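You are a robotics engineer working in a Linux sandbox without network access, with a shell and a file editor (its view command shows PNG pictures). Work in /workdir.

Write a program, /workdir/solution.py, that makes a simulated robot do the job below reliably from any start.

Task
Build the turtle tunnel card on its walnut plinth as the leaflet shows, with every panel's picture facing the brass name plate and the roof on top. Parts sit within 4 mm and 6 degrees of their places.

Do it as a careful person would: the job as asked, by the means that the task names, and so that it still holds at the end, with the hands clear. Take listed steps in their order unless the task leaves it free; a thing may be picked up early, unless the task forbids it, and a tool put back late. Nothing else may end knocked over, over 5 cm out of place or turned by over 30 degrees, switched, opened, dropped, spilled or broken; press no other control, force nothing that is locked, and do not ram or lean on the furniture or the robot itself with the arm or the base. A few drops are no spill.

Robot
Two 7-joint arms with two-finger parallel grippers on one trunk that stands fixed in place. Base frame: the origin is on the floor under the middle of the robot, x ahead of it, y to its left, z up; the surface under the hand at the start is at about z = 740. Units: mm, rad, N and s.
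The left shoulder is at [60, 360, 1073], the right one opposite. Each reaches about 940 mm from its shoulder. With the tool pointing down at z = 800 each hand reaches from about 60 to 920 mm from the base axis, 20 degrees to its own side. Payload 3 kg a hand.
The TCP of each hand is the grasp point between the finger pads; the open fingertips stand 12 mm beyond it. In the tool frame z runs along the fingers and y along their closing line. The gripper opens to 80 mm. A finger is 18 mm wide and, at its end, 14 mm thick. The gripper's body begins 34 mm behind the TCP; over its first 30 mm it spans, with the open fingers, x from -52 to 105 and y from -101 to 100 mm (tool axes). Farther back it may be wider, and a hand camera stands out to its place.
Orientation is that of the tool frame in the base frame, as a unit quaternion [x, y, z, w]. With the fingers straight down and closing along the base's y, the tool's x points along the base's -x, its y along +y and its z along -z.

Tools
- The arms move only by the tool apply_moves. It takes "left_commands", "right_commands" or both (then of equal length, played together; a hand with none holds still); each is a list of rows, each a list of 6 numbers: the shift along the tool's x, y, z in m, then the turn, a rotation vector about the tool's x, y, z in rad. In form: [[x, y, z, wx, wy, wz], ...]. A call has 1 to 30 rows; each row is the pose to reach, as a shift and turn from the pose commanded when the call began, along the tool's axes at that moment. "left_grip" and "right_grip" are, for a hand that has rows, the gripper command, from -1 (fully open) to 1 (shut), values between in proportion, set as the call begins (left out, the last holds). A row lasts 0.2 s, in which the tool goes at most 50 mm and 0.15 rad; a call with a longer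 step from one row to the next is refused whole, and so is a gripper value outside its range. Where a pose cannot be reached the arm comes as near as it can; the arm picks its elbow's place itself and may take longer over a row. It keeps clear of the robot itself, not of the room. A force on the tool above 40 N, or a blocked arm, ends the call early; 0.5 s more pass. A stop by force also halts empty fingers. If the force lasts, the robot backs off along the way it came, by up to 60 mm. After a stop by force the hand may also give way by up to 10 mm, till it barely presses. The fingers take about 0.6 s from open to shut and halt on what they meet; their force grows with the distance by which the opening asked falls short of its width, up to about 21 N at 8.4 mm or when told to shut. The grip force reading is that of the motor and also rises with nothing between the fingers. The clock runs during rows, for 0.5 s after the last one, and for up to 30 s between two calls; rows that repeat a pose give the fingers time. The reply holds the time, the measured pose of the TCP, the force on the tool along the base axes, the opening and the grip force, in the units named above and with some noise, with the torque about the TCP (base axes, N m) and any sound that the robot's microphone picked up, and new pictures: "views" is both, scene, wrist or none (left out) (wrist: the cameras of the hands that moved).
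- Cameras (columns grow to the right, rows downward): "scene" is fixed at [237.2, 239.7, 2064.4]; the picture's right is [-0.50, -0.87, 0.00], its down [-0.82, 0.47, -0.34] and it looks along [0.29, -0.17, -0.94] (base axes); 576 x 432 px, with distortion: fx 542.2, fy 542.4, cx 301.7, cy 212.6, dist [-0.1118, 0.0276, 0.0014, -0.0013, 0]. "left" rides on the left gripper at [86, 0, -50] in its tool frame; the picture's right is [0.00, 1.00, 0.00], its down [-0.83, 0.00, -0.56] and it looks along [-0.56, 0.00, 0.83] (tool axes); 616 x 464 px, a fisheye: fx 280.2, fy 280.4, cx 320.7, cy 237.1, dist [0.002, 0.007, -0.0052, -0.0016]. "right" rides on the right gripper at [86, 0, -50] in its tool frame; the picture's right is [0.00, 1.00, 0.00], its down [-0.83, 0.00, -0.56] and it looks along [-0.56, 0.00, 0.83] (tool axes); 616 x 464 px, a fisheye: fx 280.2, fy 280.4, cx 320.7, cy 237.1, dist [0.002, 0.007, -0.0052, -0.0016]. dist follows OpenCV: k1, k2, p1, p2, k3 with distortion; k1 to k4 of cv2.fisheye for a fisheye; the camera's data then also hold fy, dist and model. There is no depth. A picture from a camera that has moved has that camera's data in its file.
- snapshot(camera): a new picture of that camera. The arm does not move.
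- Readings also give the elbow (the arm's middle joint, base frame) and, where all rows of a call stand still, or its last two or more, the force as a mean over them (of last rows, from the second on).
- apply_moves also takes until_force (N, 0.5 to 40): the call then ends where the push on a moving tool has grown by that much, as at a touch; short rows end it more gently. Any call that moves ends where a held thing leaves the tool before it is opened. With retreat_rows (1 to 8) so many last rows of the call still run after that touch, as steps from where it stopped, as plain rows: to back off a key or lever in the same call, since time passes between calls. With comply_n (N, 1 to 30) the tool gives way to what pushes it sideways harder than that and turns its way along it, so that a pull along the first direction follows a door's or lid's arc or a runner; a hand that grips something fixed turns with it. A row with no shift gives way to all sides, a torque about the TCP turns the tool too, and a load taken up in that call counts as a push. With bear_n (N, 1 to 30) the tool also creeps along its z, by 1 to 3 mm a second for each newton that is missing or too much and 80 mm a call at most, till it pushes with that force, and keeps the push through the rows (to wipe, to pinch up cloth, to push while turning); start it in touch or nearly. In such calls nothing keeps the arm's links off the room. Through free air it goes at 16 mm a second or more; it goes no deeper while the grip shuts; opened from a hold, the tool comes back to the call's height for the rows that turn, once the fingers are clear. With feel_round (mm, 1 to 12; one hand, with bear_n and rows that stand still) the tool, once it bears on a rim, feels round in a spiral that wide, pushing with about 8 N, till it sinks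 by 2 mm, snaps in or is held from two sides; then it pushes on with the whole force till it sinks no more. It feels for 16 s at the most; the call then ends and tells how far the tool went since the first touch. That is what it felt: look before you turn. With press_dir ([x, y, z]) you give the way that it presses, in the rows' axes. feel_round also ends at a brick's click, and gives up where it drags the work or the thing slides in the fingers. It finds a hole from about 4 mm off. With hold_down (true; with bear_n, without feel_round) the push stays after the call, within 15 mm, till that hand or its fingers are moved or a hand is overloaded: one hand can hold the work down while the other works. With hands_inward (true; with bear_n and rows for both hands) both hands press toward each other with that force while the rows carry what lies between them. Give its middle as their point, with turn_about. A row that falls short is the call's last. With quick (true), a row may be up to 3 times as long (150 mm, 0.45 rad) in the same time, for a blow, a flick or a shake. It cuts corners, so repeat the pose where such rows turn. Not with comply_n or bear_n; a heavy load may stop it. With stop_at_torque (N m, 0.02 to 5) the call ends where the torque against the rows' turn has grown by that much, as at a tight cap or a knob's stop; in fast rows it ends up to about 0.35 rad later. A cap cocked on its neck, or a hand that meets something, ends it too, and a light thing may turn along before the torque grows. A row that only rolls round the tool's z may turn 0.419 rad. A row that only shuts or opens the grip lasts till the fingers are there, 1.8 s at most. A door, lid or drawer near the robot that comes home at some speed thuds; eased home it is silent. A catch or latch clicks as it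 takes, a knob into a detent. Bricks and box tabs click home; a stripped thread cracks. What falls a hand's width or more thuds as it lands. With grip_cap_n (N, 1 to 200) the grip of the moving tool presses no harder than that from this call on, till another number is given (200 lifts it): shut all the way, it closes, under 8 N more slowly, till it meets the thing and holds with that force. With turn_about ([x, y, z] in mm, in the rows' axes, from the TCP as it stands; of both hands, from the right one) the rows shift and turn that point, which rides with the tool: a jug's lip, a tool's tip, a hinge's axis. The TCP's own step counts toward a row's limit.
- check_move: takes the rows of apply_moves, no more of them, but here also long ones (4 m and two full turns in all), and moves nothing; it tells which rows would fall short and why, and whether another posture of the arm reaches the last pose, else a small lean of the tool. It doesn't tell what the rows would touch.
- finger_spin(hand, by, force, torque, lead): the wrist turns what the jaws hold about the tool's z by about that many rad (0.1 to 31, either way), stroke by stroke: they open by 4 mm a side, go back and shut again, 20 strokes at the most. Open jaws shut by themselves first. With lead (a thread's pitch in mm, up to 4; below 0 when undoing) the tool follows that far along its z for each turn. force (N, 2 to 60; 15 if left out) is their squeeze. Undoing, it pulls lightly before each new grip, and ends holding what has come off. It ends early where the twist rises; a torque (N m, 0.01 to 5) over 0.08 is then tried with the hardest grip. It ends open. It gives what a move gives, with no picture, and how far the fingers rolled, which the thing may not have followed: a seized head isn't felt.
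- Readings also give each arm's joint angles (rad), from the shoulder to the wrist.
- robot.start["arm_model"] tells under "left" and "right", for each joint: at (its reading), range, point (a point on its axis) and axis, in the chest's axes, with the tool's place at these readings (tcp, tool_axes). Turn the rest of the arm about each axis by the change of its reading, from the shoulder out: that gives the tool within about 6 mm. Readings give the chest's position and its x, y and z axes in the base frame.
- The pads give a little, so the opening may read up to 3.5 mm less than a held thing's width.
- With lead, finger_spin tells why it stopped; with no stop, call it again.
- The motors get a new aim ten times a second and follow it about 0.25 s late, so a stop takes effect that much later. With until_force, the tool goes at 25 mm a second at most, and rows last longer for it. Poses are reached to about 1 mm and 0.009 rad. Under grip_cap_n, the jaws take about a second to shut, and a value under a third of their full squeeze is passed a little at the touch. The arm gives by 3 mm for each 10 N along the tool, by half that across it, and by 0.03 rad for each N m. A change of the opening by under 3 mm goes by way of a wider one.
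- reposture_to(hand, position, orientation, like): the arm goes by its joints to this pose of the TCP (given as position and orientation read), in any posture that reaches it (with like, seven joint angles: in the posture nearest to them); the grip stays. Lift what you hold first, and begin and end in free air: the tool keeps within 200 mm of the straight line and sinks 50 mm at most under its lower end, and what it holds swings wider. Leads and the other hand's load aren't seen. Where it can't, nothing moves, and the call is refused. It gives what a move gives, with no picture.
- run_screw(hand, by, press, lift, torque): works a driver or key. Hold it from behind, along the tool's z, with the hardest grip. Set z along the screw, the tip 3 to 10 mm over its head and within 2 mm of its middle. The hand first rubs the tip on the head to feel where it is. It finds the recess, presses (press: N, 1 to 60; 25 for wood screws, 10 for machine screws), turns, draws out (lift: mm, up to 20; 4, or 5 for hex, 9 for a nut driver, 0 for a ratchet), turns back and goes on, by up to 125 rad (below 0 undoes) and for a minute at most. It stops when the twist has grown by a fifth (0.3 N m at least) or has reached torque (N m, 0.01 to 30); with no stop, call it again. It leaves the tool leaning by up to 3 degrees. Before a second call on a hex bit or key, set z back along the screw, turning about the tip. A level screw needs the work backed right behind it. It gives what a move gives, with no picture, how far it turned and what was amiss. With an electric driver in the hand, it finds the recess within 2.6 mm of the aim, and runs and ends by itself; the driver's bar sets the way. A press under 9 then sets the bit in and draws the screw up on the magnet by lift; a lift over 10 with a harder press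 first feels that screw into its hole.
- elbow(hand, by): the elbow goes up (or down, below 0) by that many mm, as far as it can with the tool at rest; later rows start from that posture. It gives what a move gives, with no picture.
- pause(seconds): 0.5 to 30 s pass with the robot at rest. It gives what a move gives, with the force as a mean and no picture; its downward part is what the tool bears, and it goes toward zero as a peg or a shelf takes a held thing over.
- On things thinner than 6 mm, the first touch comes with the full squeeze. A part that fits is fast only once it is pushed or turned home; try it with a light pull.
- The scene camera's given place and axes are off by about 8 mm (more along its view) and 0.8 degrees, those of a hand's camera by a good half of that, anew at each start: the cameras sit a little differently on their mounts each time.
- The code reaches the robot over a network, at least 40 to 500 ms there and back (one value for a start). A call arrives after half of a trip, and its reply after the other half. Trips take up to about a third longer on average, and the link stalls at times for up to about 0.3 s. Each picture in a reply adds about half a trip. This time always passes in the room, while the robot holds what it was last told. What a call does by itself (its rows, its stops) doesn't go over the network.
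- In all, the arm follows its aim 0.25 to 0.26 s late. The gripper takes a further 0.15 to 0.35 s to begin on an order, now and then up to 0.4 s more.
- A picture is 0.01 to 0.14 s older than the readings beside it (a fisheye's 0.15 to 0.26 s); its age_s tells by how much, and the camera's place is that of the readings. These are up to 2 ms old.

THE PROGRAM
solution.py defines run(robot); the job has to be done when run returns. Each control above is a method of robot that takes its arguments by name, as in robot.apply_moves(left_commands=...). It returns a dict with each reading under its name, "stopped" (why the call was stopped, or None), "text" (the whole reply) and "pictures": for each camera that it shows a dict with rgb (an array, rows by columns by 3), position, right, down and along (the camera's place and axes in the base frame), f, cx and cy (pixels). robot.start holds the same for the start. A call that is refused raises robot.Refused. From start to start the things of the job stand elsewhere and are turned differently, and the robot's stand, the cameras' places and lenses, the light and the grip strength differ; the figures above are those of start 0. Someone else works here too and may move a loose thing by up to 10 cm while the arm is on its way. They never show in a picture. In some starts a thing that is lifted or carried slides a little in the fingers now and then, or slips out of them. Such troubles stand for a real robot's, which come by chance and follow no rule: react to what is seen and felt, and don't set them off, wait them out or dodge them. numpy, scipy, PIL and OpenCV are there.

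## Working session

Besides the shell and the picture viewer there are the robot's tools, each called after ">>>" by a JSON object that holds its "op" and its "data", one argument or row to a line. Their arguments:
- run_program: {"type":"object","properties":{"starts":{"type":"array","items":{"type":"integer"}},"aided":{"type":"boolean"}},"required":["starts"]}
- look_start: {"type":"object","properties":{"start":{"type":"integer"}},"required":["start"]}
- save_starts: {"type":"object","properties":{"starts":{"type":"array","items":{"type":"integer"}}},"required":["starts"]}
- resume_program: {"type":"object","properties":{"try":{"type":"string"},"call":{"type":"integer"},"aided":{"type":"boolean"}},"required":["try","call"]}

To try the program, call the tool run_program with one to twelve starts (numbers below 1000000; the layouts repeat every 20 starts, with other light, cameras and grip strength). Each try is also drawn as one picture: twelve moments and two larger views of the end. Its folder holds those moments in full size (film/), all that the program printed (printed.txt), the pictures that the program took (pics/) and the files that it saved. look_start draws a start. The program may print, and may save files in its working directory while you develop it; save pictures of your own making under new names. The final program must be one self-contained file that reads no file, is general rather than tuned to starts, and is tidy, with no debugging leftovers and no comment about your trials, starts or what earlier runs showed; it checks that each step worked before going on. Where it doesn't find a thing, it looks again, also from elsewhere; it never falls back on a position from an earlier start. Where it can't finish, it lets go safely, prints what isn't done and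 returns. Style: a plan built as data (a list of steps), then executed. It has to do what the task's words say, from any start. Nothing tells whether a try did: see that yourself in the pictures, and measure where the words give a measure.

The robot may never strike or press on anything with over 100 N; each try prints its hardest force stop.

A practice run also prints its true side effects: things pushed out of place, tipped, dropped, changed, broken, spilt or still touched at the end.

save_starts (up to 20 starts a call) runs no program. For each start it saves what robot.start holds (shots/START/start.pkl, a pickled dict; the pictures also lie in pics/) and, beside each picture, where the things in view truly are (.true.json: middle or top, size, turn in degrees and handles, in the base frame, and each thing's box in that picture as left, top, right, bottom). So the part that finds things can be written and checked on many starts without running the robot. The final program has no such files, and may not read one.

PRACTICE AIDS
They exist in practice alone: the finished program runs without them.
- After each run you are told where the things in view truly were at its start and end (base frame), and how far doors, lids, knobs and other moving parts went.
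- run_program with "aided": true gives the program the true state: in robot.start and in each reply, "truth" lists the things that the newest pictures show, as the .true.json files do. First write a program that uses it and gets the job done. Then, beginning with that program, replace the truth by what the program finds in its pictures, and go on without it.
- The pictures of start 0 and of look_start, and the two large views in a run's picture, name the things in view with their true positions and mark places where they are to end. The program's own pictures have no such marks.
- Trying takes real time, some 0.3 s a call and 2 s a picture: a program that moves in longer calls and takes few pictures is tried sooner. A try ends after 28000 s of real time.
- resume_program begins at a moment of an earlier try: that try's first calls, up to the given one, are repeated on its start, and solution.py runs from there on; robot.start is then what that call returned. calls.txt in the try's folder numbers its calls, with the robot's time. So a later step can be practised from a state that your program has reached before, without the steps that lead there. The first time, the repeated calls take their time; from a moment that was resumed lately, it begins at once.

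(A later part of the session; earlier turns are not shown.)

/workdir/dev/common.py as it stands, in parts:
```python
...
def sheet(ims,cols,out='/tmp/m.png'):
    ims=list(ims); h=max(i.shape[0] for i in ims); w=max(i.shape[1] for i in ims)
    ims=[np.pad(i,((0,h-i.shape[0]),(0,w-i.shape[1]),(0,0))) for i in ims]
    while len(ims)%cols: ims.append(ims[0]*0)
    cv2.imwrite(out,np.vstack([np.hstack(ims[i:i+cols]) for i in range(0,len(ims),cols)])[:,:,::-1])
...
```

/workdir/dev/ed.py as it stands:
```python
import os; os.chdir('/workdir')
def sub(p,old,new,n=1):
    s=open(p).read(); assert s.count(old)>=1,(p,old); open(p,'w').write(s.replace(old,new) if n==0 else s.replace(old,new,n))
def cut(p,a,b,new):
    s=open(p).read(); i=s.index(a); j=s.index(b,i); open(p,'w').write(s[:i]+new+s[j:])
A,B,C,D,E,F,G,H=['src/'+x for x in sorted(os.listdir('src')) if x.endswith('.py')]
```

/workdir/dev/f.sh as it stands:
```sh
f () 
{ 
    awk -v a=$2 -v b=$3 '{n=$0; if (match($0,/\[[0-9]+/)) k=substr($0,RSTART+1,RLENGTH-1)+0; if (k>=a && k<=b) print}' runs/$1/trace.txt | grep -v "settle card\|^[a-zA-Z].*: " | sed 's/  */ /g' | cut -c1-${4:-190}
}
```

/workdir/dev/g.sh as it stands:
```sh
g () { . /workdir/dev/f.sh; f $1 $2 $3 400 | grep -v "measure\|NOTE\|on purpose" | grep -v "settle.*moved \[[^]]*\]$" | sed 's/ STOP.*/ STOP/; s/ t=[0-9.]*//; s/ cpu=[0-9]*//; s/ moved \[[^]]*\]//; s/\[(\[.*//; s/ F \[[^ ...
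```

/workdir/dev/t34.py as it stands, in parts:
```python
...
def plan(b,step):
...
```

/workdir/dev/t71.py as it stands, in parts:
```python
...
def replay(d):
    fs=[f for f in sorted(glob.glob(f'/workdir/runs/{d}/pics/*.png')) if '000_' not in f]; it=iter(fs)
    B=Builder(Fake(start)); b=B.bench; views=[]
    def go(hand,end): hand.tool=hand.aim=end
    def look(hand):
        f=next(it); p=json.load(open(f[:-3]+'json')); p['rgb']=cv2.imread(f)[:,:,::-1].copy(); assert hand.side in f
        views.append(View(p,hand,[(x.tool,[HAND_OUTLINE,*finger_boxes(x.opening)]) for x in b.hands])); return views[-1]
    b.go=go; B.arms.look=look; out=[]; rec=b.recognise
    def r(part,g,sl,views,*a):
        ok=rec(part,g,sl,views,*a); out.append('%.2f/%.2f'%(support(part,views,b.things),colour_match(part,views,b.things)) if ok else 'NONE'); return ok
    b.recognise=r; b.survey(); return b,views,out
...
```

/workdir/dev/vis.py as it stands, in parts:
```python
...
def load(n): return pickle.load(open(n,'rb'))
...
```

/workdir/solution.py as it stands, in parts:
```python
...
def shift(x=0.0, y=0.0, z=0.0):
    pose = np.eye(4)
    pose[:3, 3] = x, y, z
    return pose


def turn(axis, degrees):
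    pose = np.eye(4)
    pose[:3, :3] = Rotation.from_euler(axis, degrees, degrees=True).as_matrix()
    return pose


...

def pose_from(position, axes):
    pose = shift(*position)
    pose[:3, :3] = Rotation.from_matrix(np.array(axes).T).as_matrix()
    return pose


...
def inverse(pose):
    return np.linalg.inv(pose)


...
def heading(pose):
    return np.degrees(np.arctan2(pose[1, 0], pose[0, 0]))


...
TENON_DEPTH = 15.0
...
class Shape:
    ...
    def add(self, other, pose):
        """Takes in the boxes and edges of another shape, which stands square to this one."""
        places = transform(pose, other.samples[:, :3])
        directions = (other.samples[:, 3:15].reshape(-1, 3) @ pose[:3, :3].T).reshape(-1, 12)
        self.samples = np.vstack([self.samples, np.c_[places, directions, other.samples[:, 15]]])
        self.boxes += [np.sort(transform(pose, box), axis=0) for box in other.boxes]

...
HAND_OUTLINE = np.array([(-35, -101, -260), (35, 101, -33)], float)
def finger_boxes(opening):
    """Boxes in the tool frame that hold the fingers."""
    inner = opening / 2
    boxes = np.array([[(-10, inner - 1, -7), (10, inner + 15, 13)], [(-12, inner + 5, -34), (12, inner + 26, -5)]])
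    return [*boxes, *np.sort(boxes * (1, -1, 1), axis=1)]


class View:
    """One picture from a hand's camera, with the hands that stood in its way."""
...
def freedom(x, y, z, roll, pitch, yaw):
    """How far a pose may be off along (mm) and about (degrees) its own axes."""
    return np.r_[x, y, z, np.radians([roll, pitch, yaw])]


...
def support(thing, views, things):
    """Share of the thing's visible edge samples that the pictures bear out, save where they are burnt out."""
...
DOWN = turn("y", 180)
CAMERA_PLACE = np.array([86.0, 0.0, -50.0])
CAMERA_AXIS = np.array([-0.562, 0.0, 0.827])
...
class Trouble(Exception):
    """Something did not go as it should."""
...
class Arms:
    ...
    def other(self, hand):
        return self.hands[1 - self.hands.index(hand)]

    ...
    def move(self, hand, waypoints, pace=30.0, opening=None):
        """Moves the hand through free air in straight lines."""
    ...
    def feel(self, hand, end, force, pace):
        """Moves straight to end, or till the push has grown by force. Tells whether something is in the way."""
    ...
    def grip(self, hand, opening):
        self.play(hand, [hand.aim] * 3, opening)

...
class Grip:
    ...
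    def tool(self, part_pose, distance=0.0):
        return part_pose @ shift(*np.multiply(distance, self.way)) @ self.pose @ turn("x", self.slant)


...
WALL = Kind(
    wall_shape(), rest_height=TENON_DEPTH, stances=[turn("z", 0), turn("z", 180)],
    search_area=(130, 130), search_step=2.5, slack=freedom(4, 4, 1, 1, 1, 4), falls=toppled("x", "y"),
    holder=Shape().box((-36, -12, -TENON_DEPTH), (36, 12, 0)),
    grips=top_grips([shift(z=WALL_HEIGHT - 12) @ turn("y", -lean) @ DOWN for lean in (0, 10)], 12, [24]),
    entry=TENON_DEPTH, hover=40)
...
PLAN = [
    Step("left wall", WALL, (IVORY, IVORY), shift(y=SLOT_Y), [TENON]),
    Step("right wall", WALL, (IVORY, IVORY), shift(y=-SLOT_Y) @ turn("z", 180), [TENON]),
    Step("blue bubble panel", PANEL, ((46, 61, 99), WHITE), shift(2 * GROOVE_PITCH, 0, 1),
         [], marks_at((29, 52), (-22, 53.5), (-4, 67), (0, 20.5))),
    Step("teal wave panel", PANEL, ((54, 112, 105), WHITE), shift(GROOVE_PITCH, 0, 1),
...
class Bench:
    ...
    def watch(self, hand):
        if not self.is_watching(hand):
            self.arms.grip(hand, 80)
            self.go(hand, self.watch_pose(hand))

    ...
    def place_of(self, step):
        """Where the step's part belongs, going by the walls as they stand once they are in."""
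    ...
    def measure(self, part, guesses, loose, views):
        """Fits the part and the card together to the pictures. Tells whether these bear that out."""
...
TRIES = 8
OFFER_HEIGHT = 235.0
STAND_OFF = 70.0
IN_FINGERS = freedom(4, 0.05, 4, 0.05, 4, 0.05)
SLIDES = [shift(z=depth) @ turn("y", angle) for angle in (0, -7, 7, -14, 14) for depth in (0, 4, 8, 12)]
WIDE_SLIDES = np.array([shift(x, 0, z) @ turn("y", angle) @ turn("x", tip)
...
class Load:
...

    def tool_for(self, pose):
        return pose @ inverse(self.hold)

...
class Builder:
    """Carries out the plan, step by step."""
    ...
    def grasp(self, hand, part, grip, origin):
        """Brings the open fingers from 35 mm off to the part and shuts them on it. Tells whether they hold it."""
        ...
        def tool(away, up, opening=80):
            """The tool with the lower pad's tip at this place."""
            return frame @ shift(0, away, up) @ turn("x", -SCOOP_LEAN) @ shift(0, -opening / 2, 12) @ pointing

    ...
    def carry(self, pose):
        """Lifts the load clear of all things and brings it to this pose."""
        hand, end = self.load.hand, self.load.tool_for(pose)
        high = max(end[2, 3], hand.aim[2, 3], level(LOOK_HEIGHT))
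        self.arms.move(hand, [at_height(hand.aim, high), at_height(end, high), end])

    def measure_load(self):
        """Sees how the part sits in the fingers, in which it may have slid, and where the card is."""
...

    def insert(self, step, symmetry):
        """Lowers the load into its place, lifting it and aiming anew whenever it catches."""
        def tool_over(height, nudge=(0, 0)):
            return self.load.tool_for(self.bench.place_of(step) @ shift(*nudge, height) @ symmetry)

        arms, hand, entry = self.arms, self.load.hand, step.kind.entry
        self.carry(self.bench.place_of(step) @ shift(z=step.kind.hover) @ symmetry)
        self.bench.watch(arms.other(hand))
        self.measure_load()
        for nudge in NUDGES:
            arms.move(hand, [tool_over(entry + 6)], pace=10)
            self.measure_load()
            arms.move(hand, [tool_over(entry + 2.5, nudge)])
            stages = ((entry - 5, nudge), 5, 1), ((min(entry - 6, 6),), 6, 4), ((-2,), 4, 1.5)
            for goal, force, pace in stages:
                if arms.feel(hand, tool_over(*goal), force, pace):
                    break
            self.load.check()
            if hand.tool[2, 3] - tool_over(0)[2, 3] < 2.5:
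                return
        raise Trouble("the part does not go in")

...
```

View /tmp/m.png

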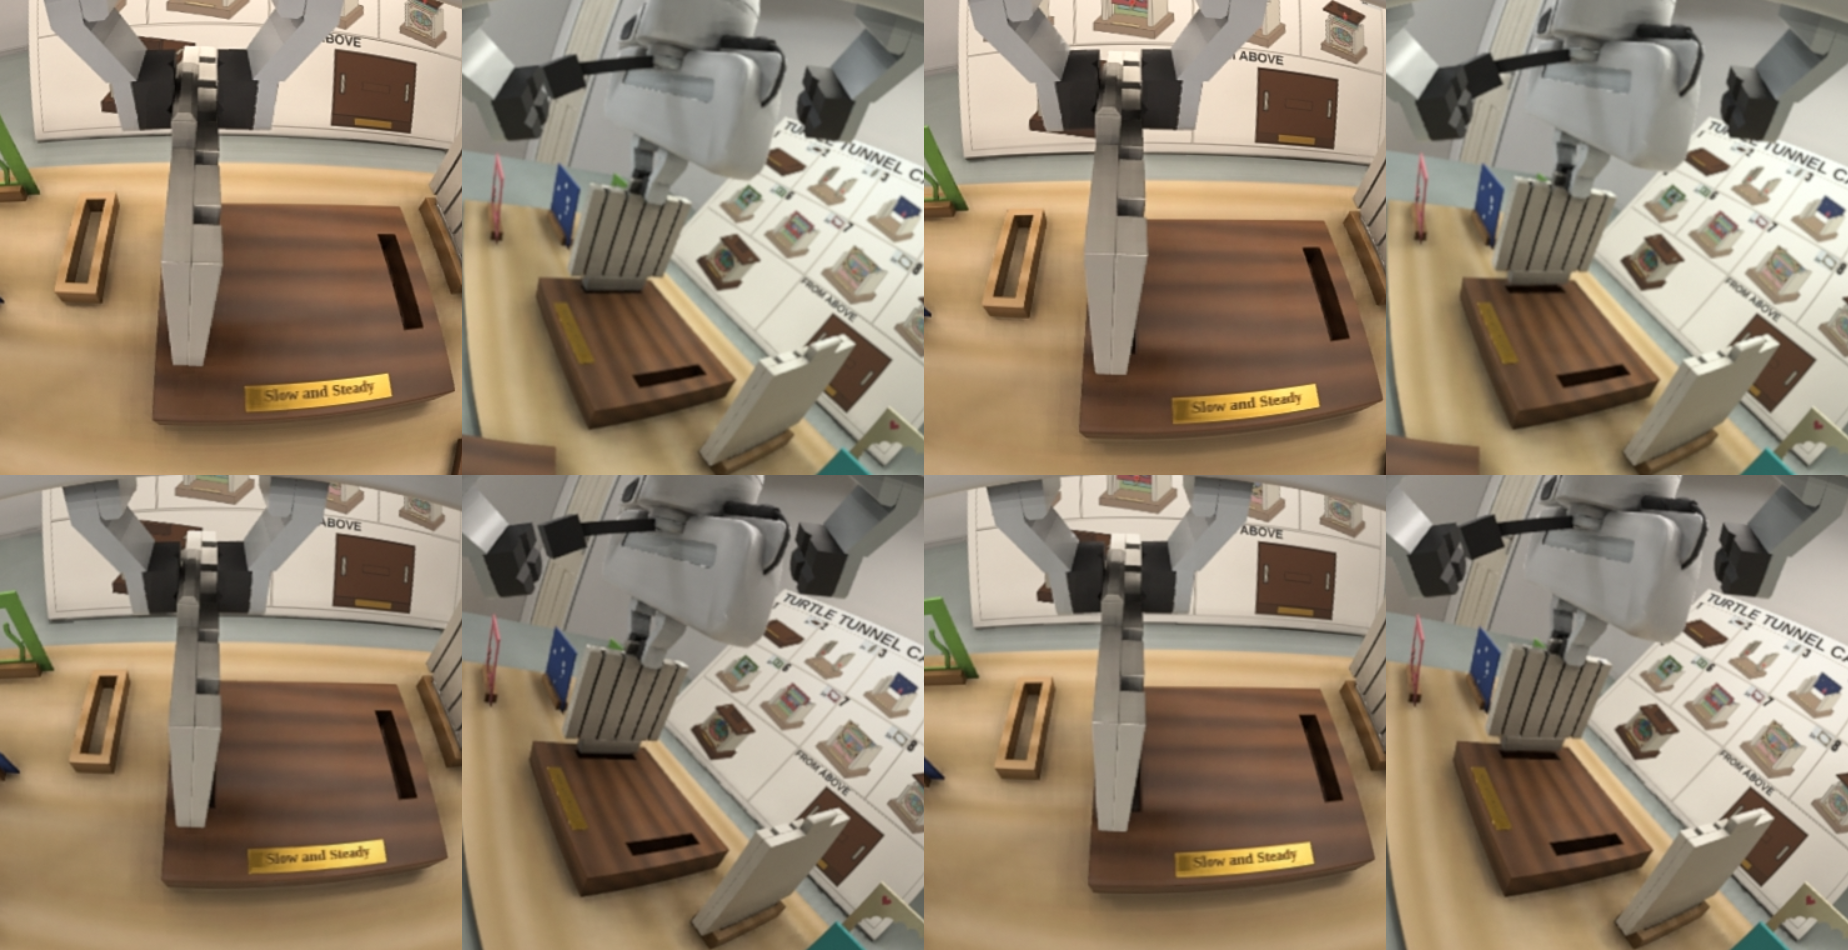

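```bash
cd /workdir/dev; md5sum ../solution.py; cat > t77.py <<'EOF'
from t71 import *
for d in sys.argv[1:]:
    b,vs,out=replay(d); fs=[f for f in sorted(glob.glob(f'/workdir/runs/{d}/pics/*.png')) if '000_' not in f]
    print(d,pv(b.plinth.pose),[pv(h.mount_error) for h in b.hands],[h.camera_offset for h in b.hands])
    nominal=pose_from(CAMERA_PLACE,[(0,1,0),(-.827,0,-.562),CAMERA_AXIS]); part=b.parts[PLAN[0]]
    for i in range(16,34,2):
        ps=[]
        for f,h in zip(fs[i:i+2],b.hands):
            p=json.load(open(f[:-3]+'json')); p['rgb']=cv2.imread(f)[:,:,::-1].copy(); ps.append(p)
            if h.side not in f: break
            h.tool=shift(*-h.camera_offset)@pose_from(p['position'],[p['right'],p['down'],p['along']])@inverse(nominal)
        else:
            v=[View(p,h,[(x.tool,[HAND_OUTLINE,*finger_boxes(w)]) for x,w in zip(b.hands,(12,80))]) for p,h in zip(ps,b.hands)]
            g=shift(*b.hands[0].tool[:3,3])@turn('z',heading(b.plinth.pose))@shift(z=-70)
            ok=b.measure(part,[g,shift(z=2)@g,shift(z=-2)@g],freedom(4,4,4,4,4,4),v)
            print(' ',i,ok,'wall',pv(inverse(b.place_of(PLAN[0]))@part.pose@shift(z=-15)),'tool',pv(inverse(b.place_of(PLAN[0]))@b.hands[0].tool@DOWN),'pl',pv(b.plinth.pose)[[0,1,5]],round(support(part,v,b.things),2)); continue
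        break
EOF
timeout 300 python t77.py 079_start121 079_start125 > /tmp/a.txt & timeout 300 python t77.py 079_start122 079_start123; wait; cat /tmp/a.txt
```

```text
4ce60e4a632934357e0e2a69038b8501  ../solution.py
079_start122 [637.39  30.53 773.62   0.01   0.     0.05] [array([-3.59, -0.61, -6.96, -1.02,  0.84, -0.2 ]), array([-0.69, -4.01,  2.07, -0.6 ,  0.08, -0.08])] [array([-0.38,  0.96, -0.31]), array([-0.31,  0.17,  0.01])]
  16 False wall [-2.29  1.26 24.72 -1.2   3.33  0.  ] tool [  0.84   1.77 109.76   0.04  -0.25  -0.27] pl [637.39  30.53   0.05] 0.59
  18 False wall [-0.33  0.95 26.45  0.04  0.65  0.42] tool [ -0.7   -0.41 111.39  -0.03  -1.85   0.24] pl [637.39  30.53   0.05] 0.59
  20 False wall [-0.7   1.06 29.57  0.42 -0.23  0.47] tool [ -1.92  -0.71 116.52   0.12  -2.32   0.22] pl [637.39  30.53   0.05] 0.59
  22 False wall [ 1.92  2.74 27.5   1.72 -0.7  -0.2 ] tool [  0.08  -1.07 114.     0.11  -2.31  -0.27] pl [637.39  30.53   0.05] 0.58
  24 False wall [-0.85  1.02 29.44  0.29  0.4   0.52] tool [ -1.42  -0.75 114.51   0.12  -2.32   0.2 ] pl [637.39  30.53   0.05] 0.58
  26 True wall [-1.1   0.74 25.7   0.63  0.45  0.02] tool [ -1.73  -1.47 113.93   0.27  -2.72  -0.36] pl [637.27  30.71   0.09] 0.6
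  28 True wall [ 0.21  0.67 32.21  0.6  -0.32 -0.01] tool [ -1.79  -1.5  120.59  -0.08  -3.66  -0.14] pl [637.14  30.51   0.05] 0.6
  30 False wall [ 1.07  0.74 30.47  0.19 -0.74  0.2 ] tool [ -1.19  -0.98 118.82   0.13  -4.45  -0.17] pl [637.14  30.51   0.05] 0.58
  32 False wall [-1.52  1.17 24.44 -0.35  0.42  0.1 ] tool [ -2.27   0.44 112.84  -0.01  -3.82  -0.15] pl [637.14  30.51   0.05] 0.58
079_start123 [686.86 129.74 774.2   -0.01   0.01   0.08] [array([-0.29, -2.39, -8.18, -0.18, -0.36,  0.23]), array([-0.3 ,  3.36,  2.54, -0.25, -0.21,  0.53])] [array([-0.67,  0.87, -0.32]), array([-0.26, -0.12,  0.15])]
  16 True wall [ 1.06 -1.   23.34  0.1   0.11 -0.33] tool [  2.29  -1.4  107.11  -0.12   0.34  -0.35] pl [686.87 130.39   0.11] 0.91
  18 True wall [0.8  0.57 7.29 0.08 0.08 0.23] tool [ 2.01  0.12 90.64 -0.14  0.32  0.21] pl [687.04 130.45   0.08] 0.93
  20 False wall [-38.31   4.39  69.72   2.72   1.17  -0.67] tool [-39.46  -0.08 156.45   0.14   0.04   0.15] pl [687.04 130.45   0.08] 0.2
079_start121 [637.6   79.73 774.29  -0.    -0.    -0.07] [array([-2.88,  2.4 ,  4.09, -0.29,  0.4 , -0.05]), array([ 0.48,  2.93, -1.01, -0.11,  0.3 ,  0.28])] [array([ 0.88,  0.23, -0.56]), array([ 0.12, -0.39,  0.15])]
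  16 False wall [ 0.85  1.64 21.34  1.13  1.54 -0.4 ] tool [  1.7   -1.17 110.29  -0.13  -0.28  -0.09] pl [637.6   79.73  -0.07] 0.6
  18 False wall [ 1.27  1.8  22.24  1.59 -0.08  0.05] tool [  0.31  -1.86 110.06  -0.35  -1.71  -0.08] pl [637.6   79.73  -0.07] 0.59
  20 False wall [-3.42  2.21 31.66 -0.58  1.75  0.24] tool [ -1.84   1.88 114.85   0.18  -1.9    0.36] pl [637.6   79.73  -0.07] 0.55
  22 False wall [ 0.45  3.74 27.8   2.65 -0.62 -0.11] tool [ -0.43  -0.02 114.11  -0.34  -2.52   0.  ] pl [637.6   79.73  -0.07] 0.57
  24 False wall [ 1.    4.1  27.57  3.13 -0.79  0.49] tool [ -0.18  -0.59 113.9    0.04  -2.84   0.45] pl [637.6   79.73  -0.07] 0.59
  26 False wall [ 0.87  5.01 30.58  2.54  0.44 -0.21] tool [  0.43   1.4  114.7    0.06  -2.85  -0.02] pl [637.6   79.73  -0.07] 0.57
  28 False wall [-0.79  3.15 27.02  2.96  0.11 -0.97] tool [ -1.36  -0.29 114.41  -0.26  -3.24  -0.02] pl [637.6   79.73  -0.07] 0.59
  30 False wall [-0.6   4.07 30.01  3.21  0.37  0.25] tool [ -1.25  -0.05 114.32  -0.13  -3.89   0.5 ] pl [637.6   79.73  -0.07] 0.56
  32 True wall [ 1.78  3.23 31.12  3.82 -1.15 -0.4 ] tool [ -0.92  -1.64 114.89   0.05  -5.27  -0.17] pl [637.18  80.09   0.1 ] 0.61
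079_start125 [636.88  30.42 774.16  -0.     0.    -0.  ] [array([-1.94,  0.93, -4.41,  0.05,  0.15, -0.25]), array([ 1.52,  0.06, -0.48,  0.32, -0.06,  0.1 ])] [array([-0.03, -0.52, -0.43]), array([ 0.24, -0.35, -0.21])]
  16 True wall [-0.46  0.22 23.71 -0.04  0.04  0.1 ] tool [ -0.73   0.15 109.24  -0.25  -0.11   0.03] pl [637.12  30.46   0.07] 0.9
  18 True wall [ 0.1  -0.57  6.05 -0.03  0.09  0.05] tool [-0.17 -0.71 91.25 -0.24 -0.12 -0.04] pl [636.95  30.34   0.15] 0.91
  20 False wall [-37.96   0.18  71.59   0.16  -0.97  -2.3 ] tool [-39.82   0.02 155.04   0.16  -0.18  -0.05] pl [636.95  30.34   0.15] 0.27
```

```bash
cd /workdir/dev; python - <<'EOF'
from common import *
ims=[]
for s,ii in ((125,(17,19)),(121,(17,19,21,33)),(122,(17,19,21,33))):
    fs=[f for f in sorted(glob.glob(f'/workdir/runs/079_start{s}/pics/*.png')) if '000_' not in f]
    for i in ii:
        im=np.ascontiguousarray(cv2.resize(cv2.imread(fs[i])[::-1,::-1,::-1][130:310,205:335],None,fx=2.8,fy=2.8,interpolation=cv2.INTER_CUBIC)); cv2.putText(im,f'{s} {i}',(5,20),0,.7,(255,255,0),2); ims.append(im)
sheet(ims,5)
EOF
cd ..; for s in 125 121 122; do sed -n 38,50p runs/079_start$s/calls.txt | awk '{printf "%s:%s%s ",$1,$2,substr($4,1,1)}'; echo; done; grep -h "measure left\|measure right" runs/0[5-7]*/trace.txt | sed 's/.*moved \[ *//; s/\].*//' | awk '$1>3{printf "%s/%s ",$1,$2} END{print "of",NR}'
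```

```text
38:64.7r 39:66.3r 40:67.8r 41:69.4a 42:69.5s 43:71.5a 44:74.5a 45:76.2a 46:78.0a 47:80.4a 48:80.4s 49:80.5s 50:82.0a 
38:66.1r 39:68.4r 40:70.0a 41:70.0s 42:72.0a 43:75.0a 44:76.5a 45:78.3a 46:80.6a 47:80.7s 48:80.7s 49:83.0a 50:83.1s 
38:69.3r 39:71.2r 40:73.0r 41:74.7a 42:74.9s 43:77.2a 44:80.4a 45:82.1a 46:84.1a 47:86.6a 48:86.9s 49:87.2s 50:89.9a 
16.28/0.95 11.22/0.15 14.66/0.06 4.3/0.51 13.41/0.34 of 248
```

View /tmp/m.png

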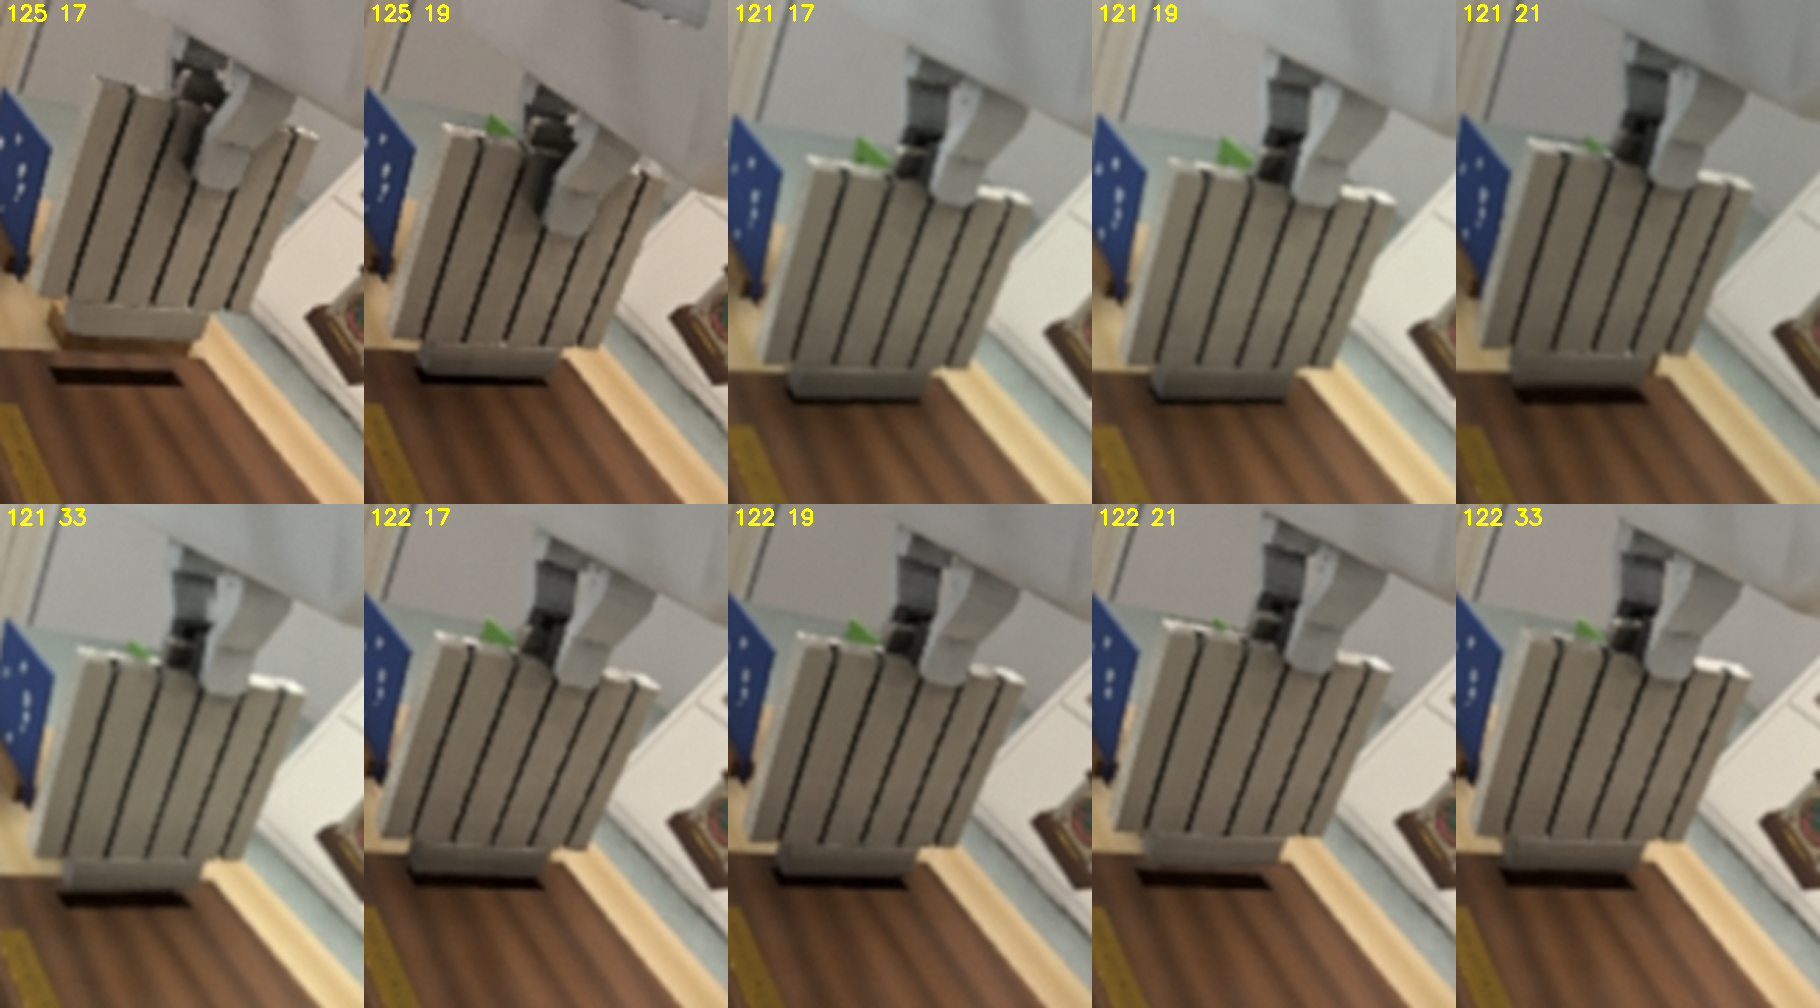

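```bash
cd /workdir/dev; cat > e80.py <<'EOF'
from ed import *
sub(H,'''STAND_OFF = 70.0
''','''STAND_OFF = 70.0
MOST_SLIDE = 15.0       # beyond that a wall rocks between the fingertips
''')
sub(H,'''for depth in (0, 4, 8, 12)]''','''for depth in range(0, 21, 4)]''')
sub(H,'''    def tool_for(self, pose):''','''    def slide(self):
        """How far the part has slid out of the fingers."""
        return (self.hold @ self.grip.pose)[2, 3]

    def tool_for(self, pose):''')
sub(H,'''    def insert(self, step, symmetry):''','''    def regrip(self, pose):
        """Stands the load at this pose, just below it, and takes it anew."""
        load, arms, hand = self.load, self.arms, self.load.hand
        arms.move(hand, [load.tool_for(shift(z=8) @ pose)], pace=8)
        if not arms.feel(hand, load.tool_for(shift(z=-6) @ pose), 3, 1):
            raise Trouble("nothing bears the part")
        self.load, load.part.pose = None, pose
        for opening in (hand.opening + 3.6, load.grip.width + load.grip.play):
            arms.grip(hand, opening)
        if not self.grasp(hand, load.part, load.grip, load.origin):
            raise Trouble("the fingers did not get hold of the part")

    def bring(self, step, symmetry):
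        """Holds the load over its place and sees how it sits."""
        for _ in range(TRIES):
            self.carry(self.bench.place_of(step) @ shift(z=step.kind.hover) @ symmetry)
            self.bench.watch(self.arms.other(self.load.hand))
            self.measure_load()
            if step.kind is not WALL or self.load.slide() < MOST_SLIDE:
                return
            self.regrip(self.bench.place_of(step) @ shift(0, -20, TENON_DEPTH))
        raise Trouble("the part keeps sliding")

    def insert(self, step, symmetry):''')
sub(H,'''        self.carry(self.bench.place_of(step) @ shift(z=step.kind.hover) @ symmetry)
        self.bench.watch(arms.other(hand))
        self.measure_load()
        for nudge''','''        self.bring(step, symmetry)
        for nudge''')
EOF
python e80.py; cat > inject3.py <<'EOF'


# ---- development: hold the walls by their very top; walls only, and not a whole try
_grasp=Builder.grasp; _seen=set()
def _g(s,hand,part,grip,origin):
    if part.name not in _seen:
        _seen.add(part.name); part.pose=shift(z=21 if 'left' in part.name else 19)@part.pose
    return _grasp(s,hand,part,grip,origin)
Builder.grasp=_g
_build=Builder.build
Builder.build=lambda s,plan:_build(s,plan[:2])
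_run2=run
def run(robot):
    _run2(robot); raise RuntimeError('end of the walls-only test')
EOF
cd ..; cat src/*.py dev/rec.py dev/inject3.py > solution.py; python -c "import solution"; cd dev; python - <<'EOF'
from common import *
fs=[f for f in sorted(glob.glob(f'/workdir/runs/079_start124/pics/*.png')) if '000_' not in f]
print([f[-13:-4] for f in fs[68:80]])
ims=[cv2.imread(fs[i])[::-1,::-1,::-1] for i in (1,70,71,73,74,75)]
sheet(ims,3)
EOF
```

```text
['/259_left', '260_right', '/269_left', '270_right', '272_right', '275_right', '/288_left', '293_right', '296_right', '298_right', '300_right', '302_right']
```

>>> {"op": "run_program", "data": {
  "starts": [48,49,53],
  "aided": true
}}

```text
start 48: the program crashed; ended at 183 s after 110 calls; force stops 0; side effects: none; picture: runs/080_start48/film.png
truly, at the start (base frame, mm): grooved side wall middle [722.0, 154.0, 805.0], turned -90.0 degrees; grooved side wall middle [722.0, -94.0, 805.0], turned 90.0 degrees; cream window panel middle [770.0, -202.0, 791.0], turned -90.0 degrees; pink coral panel middle [589.0, 262.0, 791.0], turned -90.0 degrees; green turtle panel middle [770.0, 262.0, 791.0], turned -90.0 degrees; teal wave panel middle [700.0, -202.0, 791.0], turned -90.0 degrees; blue bubble panel middle [680.0, 262.0, 791.0], turned -90.0 degrees; walnut roof middle [536.0, -164.0, 763.0], turned 136.0 degrees; walnut plinth middle [679.0, 30.0, 763.0], turned -90.0 degrees; tunnel card board middle [677.0, 30.0, 752.0], turned -90.0 degrees
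truly, at the end (base frame, mm): grooved side wall middle [686.0, 87.0, 813.0], turned -90.0 degrees; grooved side wall middle [687.0, -26.0, 813.0], turned 90.0 degrees; cream window panel middle [770.0, -202.0, 791.0], turned -90.0 degrees; pink coral panel middle [589.0, 262.0, 791.0], turned -90.0 degrees; green turtle panel middle [770.0, 262.0, 791.0], turned -90.0 degrees; teal wave panel middle [700.0, -202.0, 791.0], turned -90.0 degrees; blue bubble panel middle [680.0, 262.0, 791.0], turned -90.0 degrees; walnut roof middle [536.0, -164.0, 763.0], turned 136.0 degrees
Traceback (most recent call last):
  File "solution.py", line 1765, in run
    _run2(robot); raise RuntimeError('end of the walls-only test')
                  ^^^^^^^^^^^^^^^^^^^^^^^^^^^^^^^^^^^^^^^^^^^^^^^^
RuntimeError: end of the walls-only test

start 49: the program crashed; ended at 170 s after 112 calls; force stops 0; side effects: none; picture: runs/080_start49/film.png
truly, at the start (base frame, mm): grooved side wall middle [672.0, 154.0, 805.0], turned -90.0 degrees; grooved side wall middle [672.0, -94.0, 805.0], turned 90.0 degrees; cream window panel middle [719.0, -202.0, 791.0], turned -90.0 degrees; pink coral panel middle [540.0, 262.0, 791.0], turned -90.0 degrees; green turtle panel middle [720.0, 262.0, 791.0], turned -90.0 degrees; teal wave panel middle [650.0, -202.0, 791.0], turned -90.0 degrees; blue bubble panel middle [630.0, 262.0, 791.0], turned -90.0 degrees; walnut roof middle [522.0, -241.0, 764.0], turned -171.0 degrees; walnut plinth middle [629.0, 30.0, 763.0], turned -90.0 degrees; tunnel card board middle [627.0, 30.0, 752.0], turned -90.0 degrees
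truly, at the end (base frame, mm): grooved side wall middle [637.0, 87.0, 813.0], turned -90.0 degrees; grooved side wall middle [637.0, -26.0, 813.0], turned 90.0 degrees; cream window panel middle [719.0, -202.0, 791.0], turned -90.0 degrees; pink coral panel middle [540.0, 262.0, 791.0], turned -90.0 degrees; green turtle panel middle [720.0, 262.0, 791.0], turned -90.0 degrees; teal wave panel middle [650.0, -202.0, 791.0], turned -90.0 degrees; blue bubble panel middle [630.0, 262.0, 791.0], turned -90.0 degrees; walnut roof middle [522.0, -241.0, 764.0], turned -171.0 degrees
Traceback (most recent call last):
  File "solution.py", line 1765, in run
    _run2(robot); raise RuntimeError('end of the walls-only test')
                  ^^^^^^^^^^^^^^^^^^^^^^^^^^^^^^^^^^^^^^^^^^^^^^^^
RuntimeError: end of the walls-only test

start 53: the program crashed; ended at 166 s after 109 calls; force stops 0; side effects: none; picture: runs/080_start53/film.png
truly, at the start (base frame, mm): grooved side wall middle [672.0, 254.0, 805.0], turned -90.0 degrees; grooved side wall middle [672.0, 6.0, 805.0], turned 90.0 degrees; cream window panel middle [719.0, -102.0, 791.0], turned -90.0 degrees; pink coral panel middle [540.0, 362.0, 791.0], turned -90.0 degrees; green turtle panel middle [720.0, 362.0, 791.0], turned -90.0 degrees; teal wave panel middle [650.0, -102.0, 791.0], turned -90.0 degrees; blue bubble panel middle [630.0, 362.0, 791.0], turned -90.0 degrees; walnut roof middle [464.0, 61.0, 761.0], turned 121.0 degrees; walnut plinth middle [629.0, 130.0, 763.0], turned -90.0 degrees; tunnel card board middle [627.0, 130.0, 752.0], turned -90.0 degrees; tunnel card leaflet middle [892.0, 130.0, 873.0], turned -90.0 degrees
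truly, at the end (base frame, mm): grooved side wall middle [637.0, 187.0, 813.0], turned -90.0 degrees; grooved side wall middle [637.0, 73.0, 813.0], turned 90.0 degrees; cream window panel middle [719.0, -102.0, 791.0], turned -90.0 degrees; pink coral panel middle [540.0, 362.0, 791.0], turned -90.0 degrees; green turtle panel middle [720.0, 362.0, 791.0], turned -90.0 degrees; teal wave panel middle [650.0, -102.0, 791.0], turned -90.0 degrees; blue bubble panel middle [630.0, 362.0, 791.0], turned -90.0 degrees; walnut roof middle [464.0, 61.0, 761.0], turned 121.0 degrees
Traceback (most recent call last):
  File "solution.py", line 1765, in run
    _run2(robot); raise RuntimeError('end of the walls-only test')
                  ^^^^^^^^^^^^^^^^^^^^^^^^^^^^^^^^^^^^^^^^^^^^^^^^
RuntimeError: end of the walls-only test
```

View /tmp/m.png

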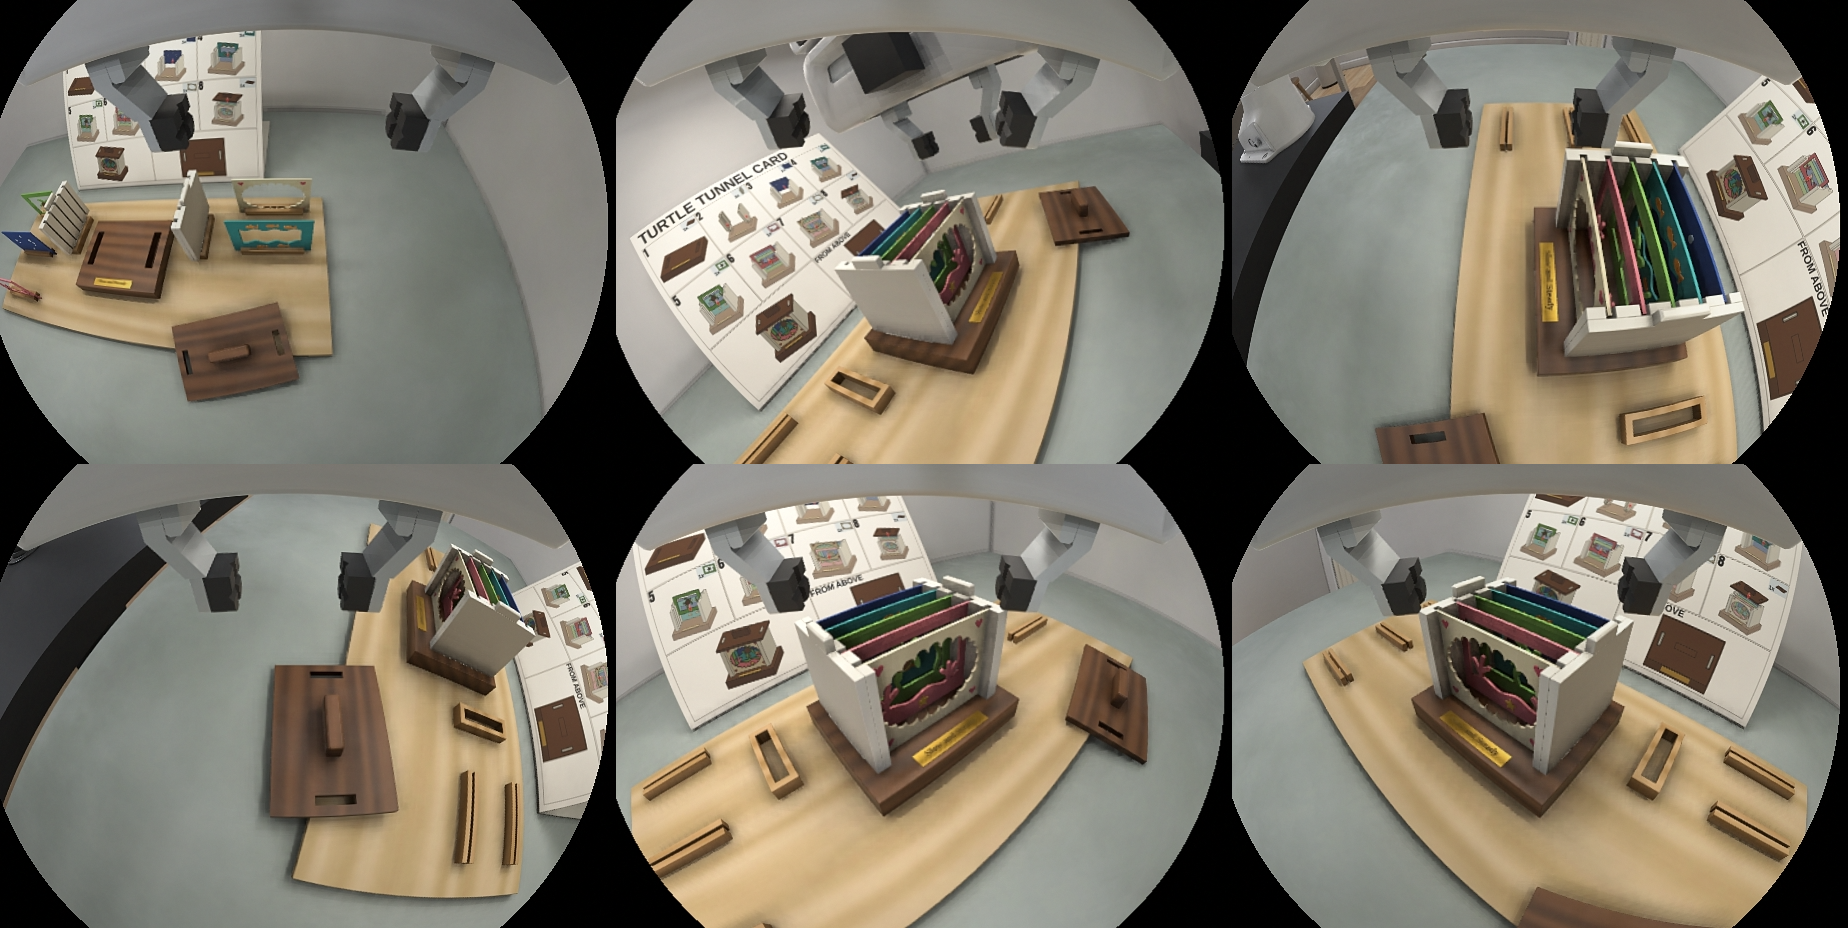

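```bash
cd /workdir; cat dev/src_v7/*.py > solution.py; . dev/f.sh; for r in $(ls runs | tail -3); do echo $r; f $r 44 200 | sed 's/ STOP.*/ STOP/; s/ t=[0-9.]*//; s/ F \[[^]]*\]//; s/ col.*//' | grep -v settle | cut -c1-100; done
```

```text
080_start48
 [47] measure left wall [ 0.32 56.02 18.82 0.12 -0.05 -0.2 ] sup 0.96 moved [20.96 0.1 ]
 [49] left at [687.1 67. 881.9] w 11.7 STOP
 [52] left at [687.3 66.9 858.7] w 35.7 
 [53] left at [687.3 66.8 858.8] w 11.9 
 [56] measure left wall [ 0.07 57.02 39.87 -0.1 0.19 0.32] sup 0.93 moved [1.54 0.05]
 [59] measure left wall [ 0.01 56.22 21.69 -0.1 0.18 -0.15] sup 0.95 moved [0.4 0.02]
 [61] left at [687.2 86.9 852.9] w 11.9 
 [62] left at [687.1 87. 849. ] w 11.9 
 [63] left at [687.3 87. 843.2] w 12.0 STOP
 [68] measure left wall [ 0.45 56.44 0.4 -0.01 -0.03 -0.43] sup 0.96 moved [0.58 0.18]
== right wall [68 cpu=22] right [ 0. 0. 70. 180. 0. 0.] 24
 [80] right at [722.3 -93.9 856.2] w 35.6 
 [81] right at [722.7 -93.4 856.3] w 11.5 
 [85] measure right wall [ 0.81 -55.82 20.44 0.04 0.03 -179.79] sup 0.96 moved [20.1 0.09]
 [87] right at [687.5 -6.4 880.5] w 11.5 STOP
 [90] right at [687.4 -6.3 859. ] w 35.5 
 [91] right at [687.4 -6.4 859.1] w 11.9 
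 [94] measure right wall [ 0.38 -56.38 40.45 0.03 0.05 -179.93] sup 0.96 moved [1.18 0.06]
 [97] measure right wall [ 0.08 -56.39 21.38 0.02 0. -179.87] sup 0.96 moved [0.17 0.06]
 [99] right at [687. -26.1 853.1] w 11.8 
 [100] right at [687.1 -26. 848.6] w 11.8 
 [101] right at [687.2 -26.2 843.2] w 11.9 STOP
 [106] measure right wall [ 0.33 -56.51 -0. -0.17 0. -179.93] sup 0.95 moved [0.31 0.18]
080_start49
 [44] left at [673.4 153.3 856.4] w 36.3 
 [45] left at [674.3 153.7 856.9] w 11.5 
 [49] measure left wall [ 0.76 57.47 18.13 0.03 -0.21 -0.15] sup 0.92 moved [20.76 0.08]
 [51] left at [639. 65.4 880.7] w 11.5 STOP
 [54] left at [638. 65.5 858.9] w 35.4 
 [55] left at [638. 65.5 859. ] w 12.1 
 [58] measure left wall [-4.11 56.01 41.81 0.01 0.15 0.11] sup 0.92 moved [1.93 0.04]
 [61] measure left wall [ 2.36 57.17 21.16 0.01 0.13 0.1 ] sup 0.94 moved [0.16 0.1 ]
 [63] left at [639.5 86.1 851.4] w 12.1 
 [64] left at [638.9 86. 848.2] w 12.1 
 [65] left at [639.2 86.2 843. ] w 12.1 STOP
 [70] measure left wall [ 0.03 56.47 0.66 0.09 -0.1 0.15] sup 0.95 moved [0.92 0.13]
== right wall [70 cpu=22] right [ 0. 0. 70. 180. 0. 0.] 24
 [82] right at [672.1 -93.3 854.5] w 35.8 
 [83] right at [672.1 -93.3 854.6] w 11.6 
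 [87] measure right wall [ 1.27 -55.5 21.06 0.04 0.35 -180. ] sup 0.92 moved [19.31 0.14]
 [89] right at [637.2 -7.7 878.9] w 11.6 STOP
 [92] right at [637.5 -7.8 859.2] w 35.7 
 [93] right at [637.4 -8. 858.4] w 12.2 
 [96] measure right wall [ -0.46 -57.12 37.99 0.14 -0.16 179.99] sup 0.93 moved [1.5 0.07]
 [99] measure right wall [ -0.21 -56.99 22.89 0.13 -0.12 -179.97] sup 0.93 moved [0.34 0.05]
 [101] right at [637.9 -27. 854.8] w 12.2 
 [102] right at [638.4 -26.1 849.7] w 12.1 
 [103] right at [637.7 -26.4 842.4] w 12.1 
 [108] measure right wall [ -0.23 -56.24 0.27 0.03 0.13 179.93] sup 0.94 moved [0.33 0.15]
080_start53
 [47] measure left wall [ 0.51 55.15 18.86 -0.06 -0.03 -0.21] sup 0.91 moved [21.27 0.1 ]
 [49] left at [637. 165.9 881.1] w 11.6 STOP
 [52] left at [637.4 167.1 857.9] w 35.2 
 [53] left at [637.4 167.1 857.9] w 11.9 
 [56] measure left wall [ 0.12 56.7 41.9 0.12 -0.07 0.38] sup 0.87 moved [1.71 0.07]
 [59] measure left wall [ 0.28 56.64 21.49 0.12 0.02 -0.1 ] sup 0.90 moved [0.13 0.04]
 [61] left at [637.3 186.4 851.3] w 11.9 
 [62] left at [637.1 186.5 847.3] w 11.9 
 [63] left at [637.4 186.2 842. ] w 11.9 STOP
 [68] measure left wall [ 0.64 56.4 0.7 0.11 -0.11 -0.37] sup 0.93 moved [0.73 0.16]
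== right wall [68 cpu=23] right [ 0. 0. 70. 180. 0. 0.] 24
 [79] right at [672.4 4.9 855.5] w 36.4 
 [80] right at [672.4 4.9 855.5] w 11.8 
 [84] measure right wall [ 1.33 -56.17 20.56 -0.01 0.03 -179.95] sup 0.93 moved [19.51 0.01]
 [86] right at [637.5 94. 879.5] w 11.7 STOP
 [89] right at [637.2 93.2 857.8] w 35.6 
 [90] right at [637.2 93.2 857.9] w 11.8 
 [93] measure right wall [ 0.19 -56.47 40.07 -0.01 0.1 -179.96] sup 0.92 moved [1.21 0.21]
 [96] measure right wall [ 0.19 -56.32 21.67 -0.11 0.13 -179.92] sup 0.96 moved [0.21 0.09]
 [98] right at [637.2 73.3 852.3] w 11.8 
 [99] right at [637.2 73.2 848.2] w 11.8 
 [100] right at [637.4 73.5 842.1] w 11.8 STOP
 [105] measure right wall [ 0.42 -56.44 0.33 -0.01 0.16 -179.94] sup 0.95 moved [0.71 0.16]
```

```bash
cd /workdir; ls; ls src; wc -l src/*.py solution.py; ls dev | tail -30
```

```text
dev
pics
runs
shots
solution.py
src
src_v1
start0
truth.py
a_geometry.py
b_shapes.py
c_vision.py
d_search.py
e_motion.py
f_plan.py
g_bench.py
h_builder.py
    95 src/a_geometry.py
   161 src/b_shapes.py
   164 src/c_vision.py
    94 src/d_search.py
   222 src/e_motion.py
   155 src/f_plan.py
   315 src/g_bench.py
   460 src/h_builder.py
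  1640 solution.py
  3306 total
variant
vis.py
x1.py
x10.py
x11.py
x12.py
x13.py
x14.py
x15.py
x2.py
x20.py
x21.py
x22.py
x23.py
x24.py
x25.py
x26.py
x27.py
x3.py
x30.py
x31.py
x4.py
x40.py
x41.py
x42.py
x5.py
x6.py
x7.py
x8.py
x9.py
```

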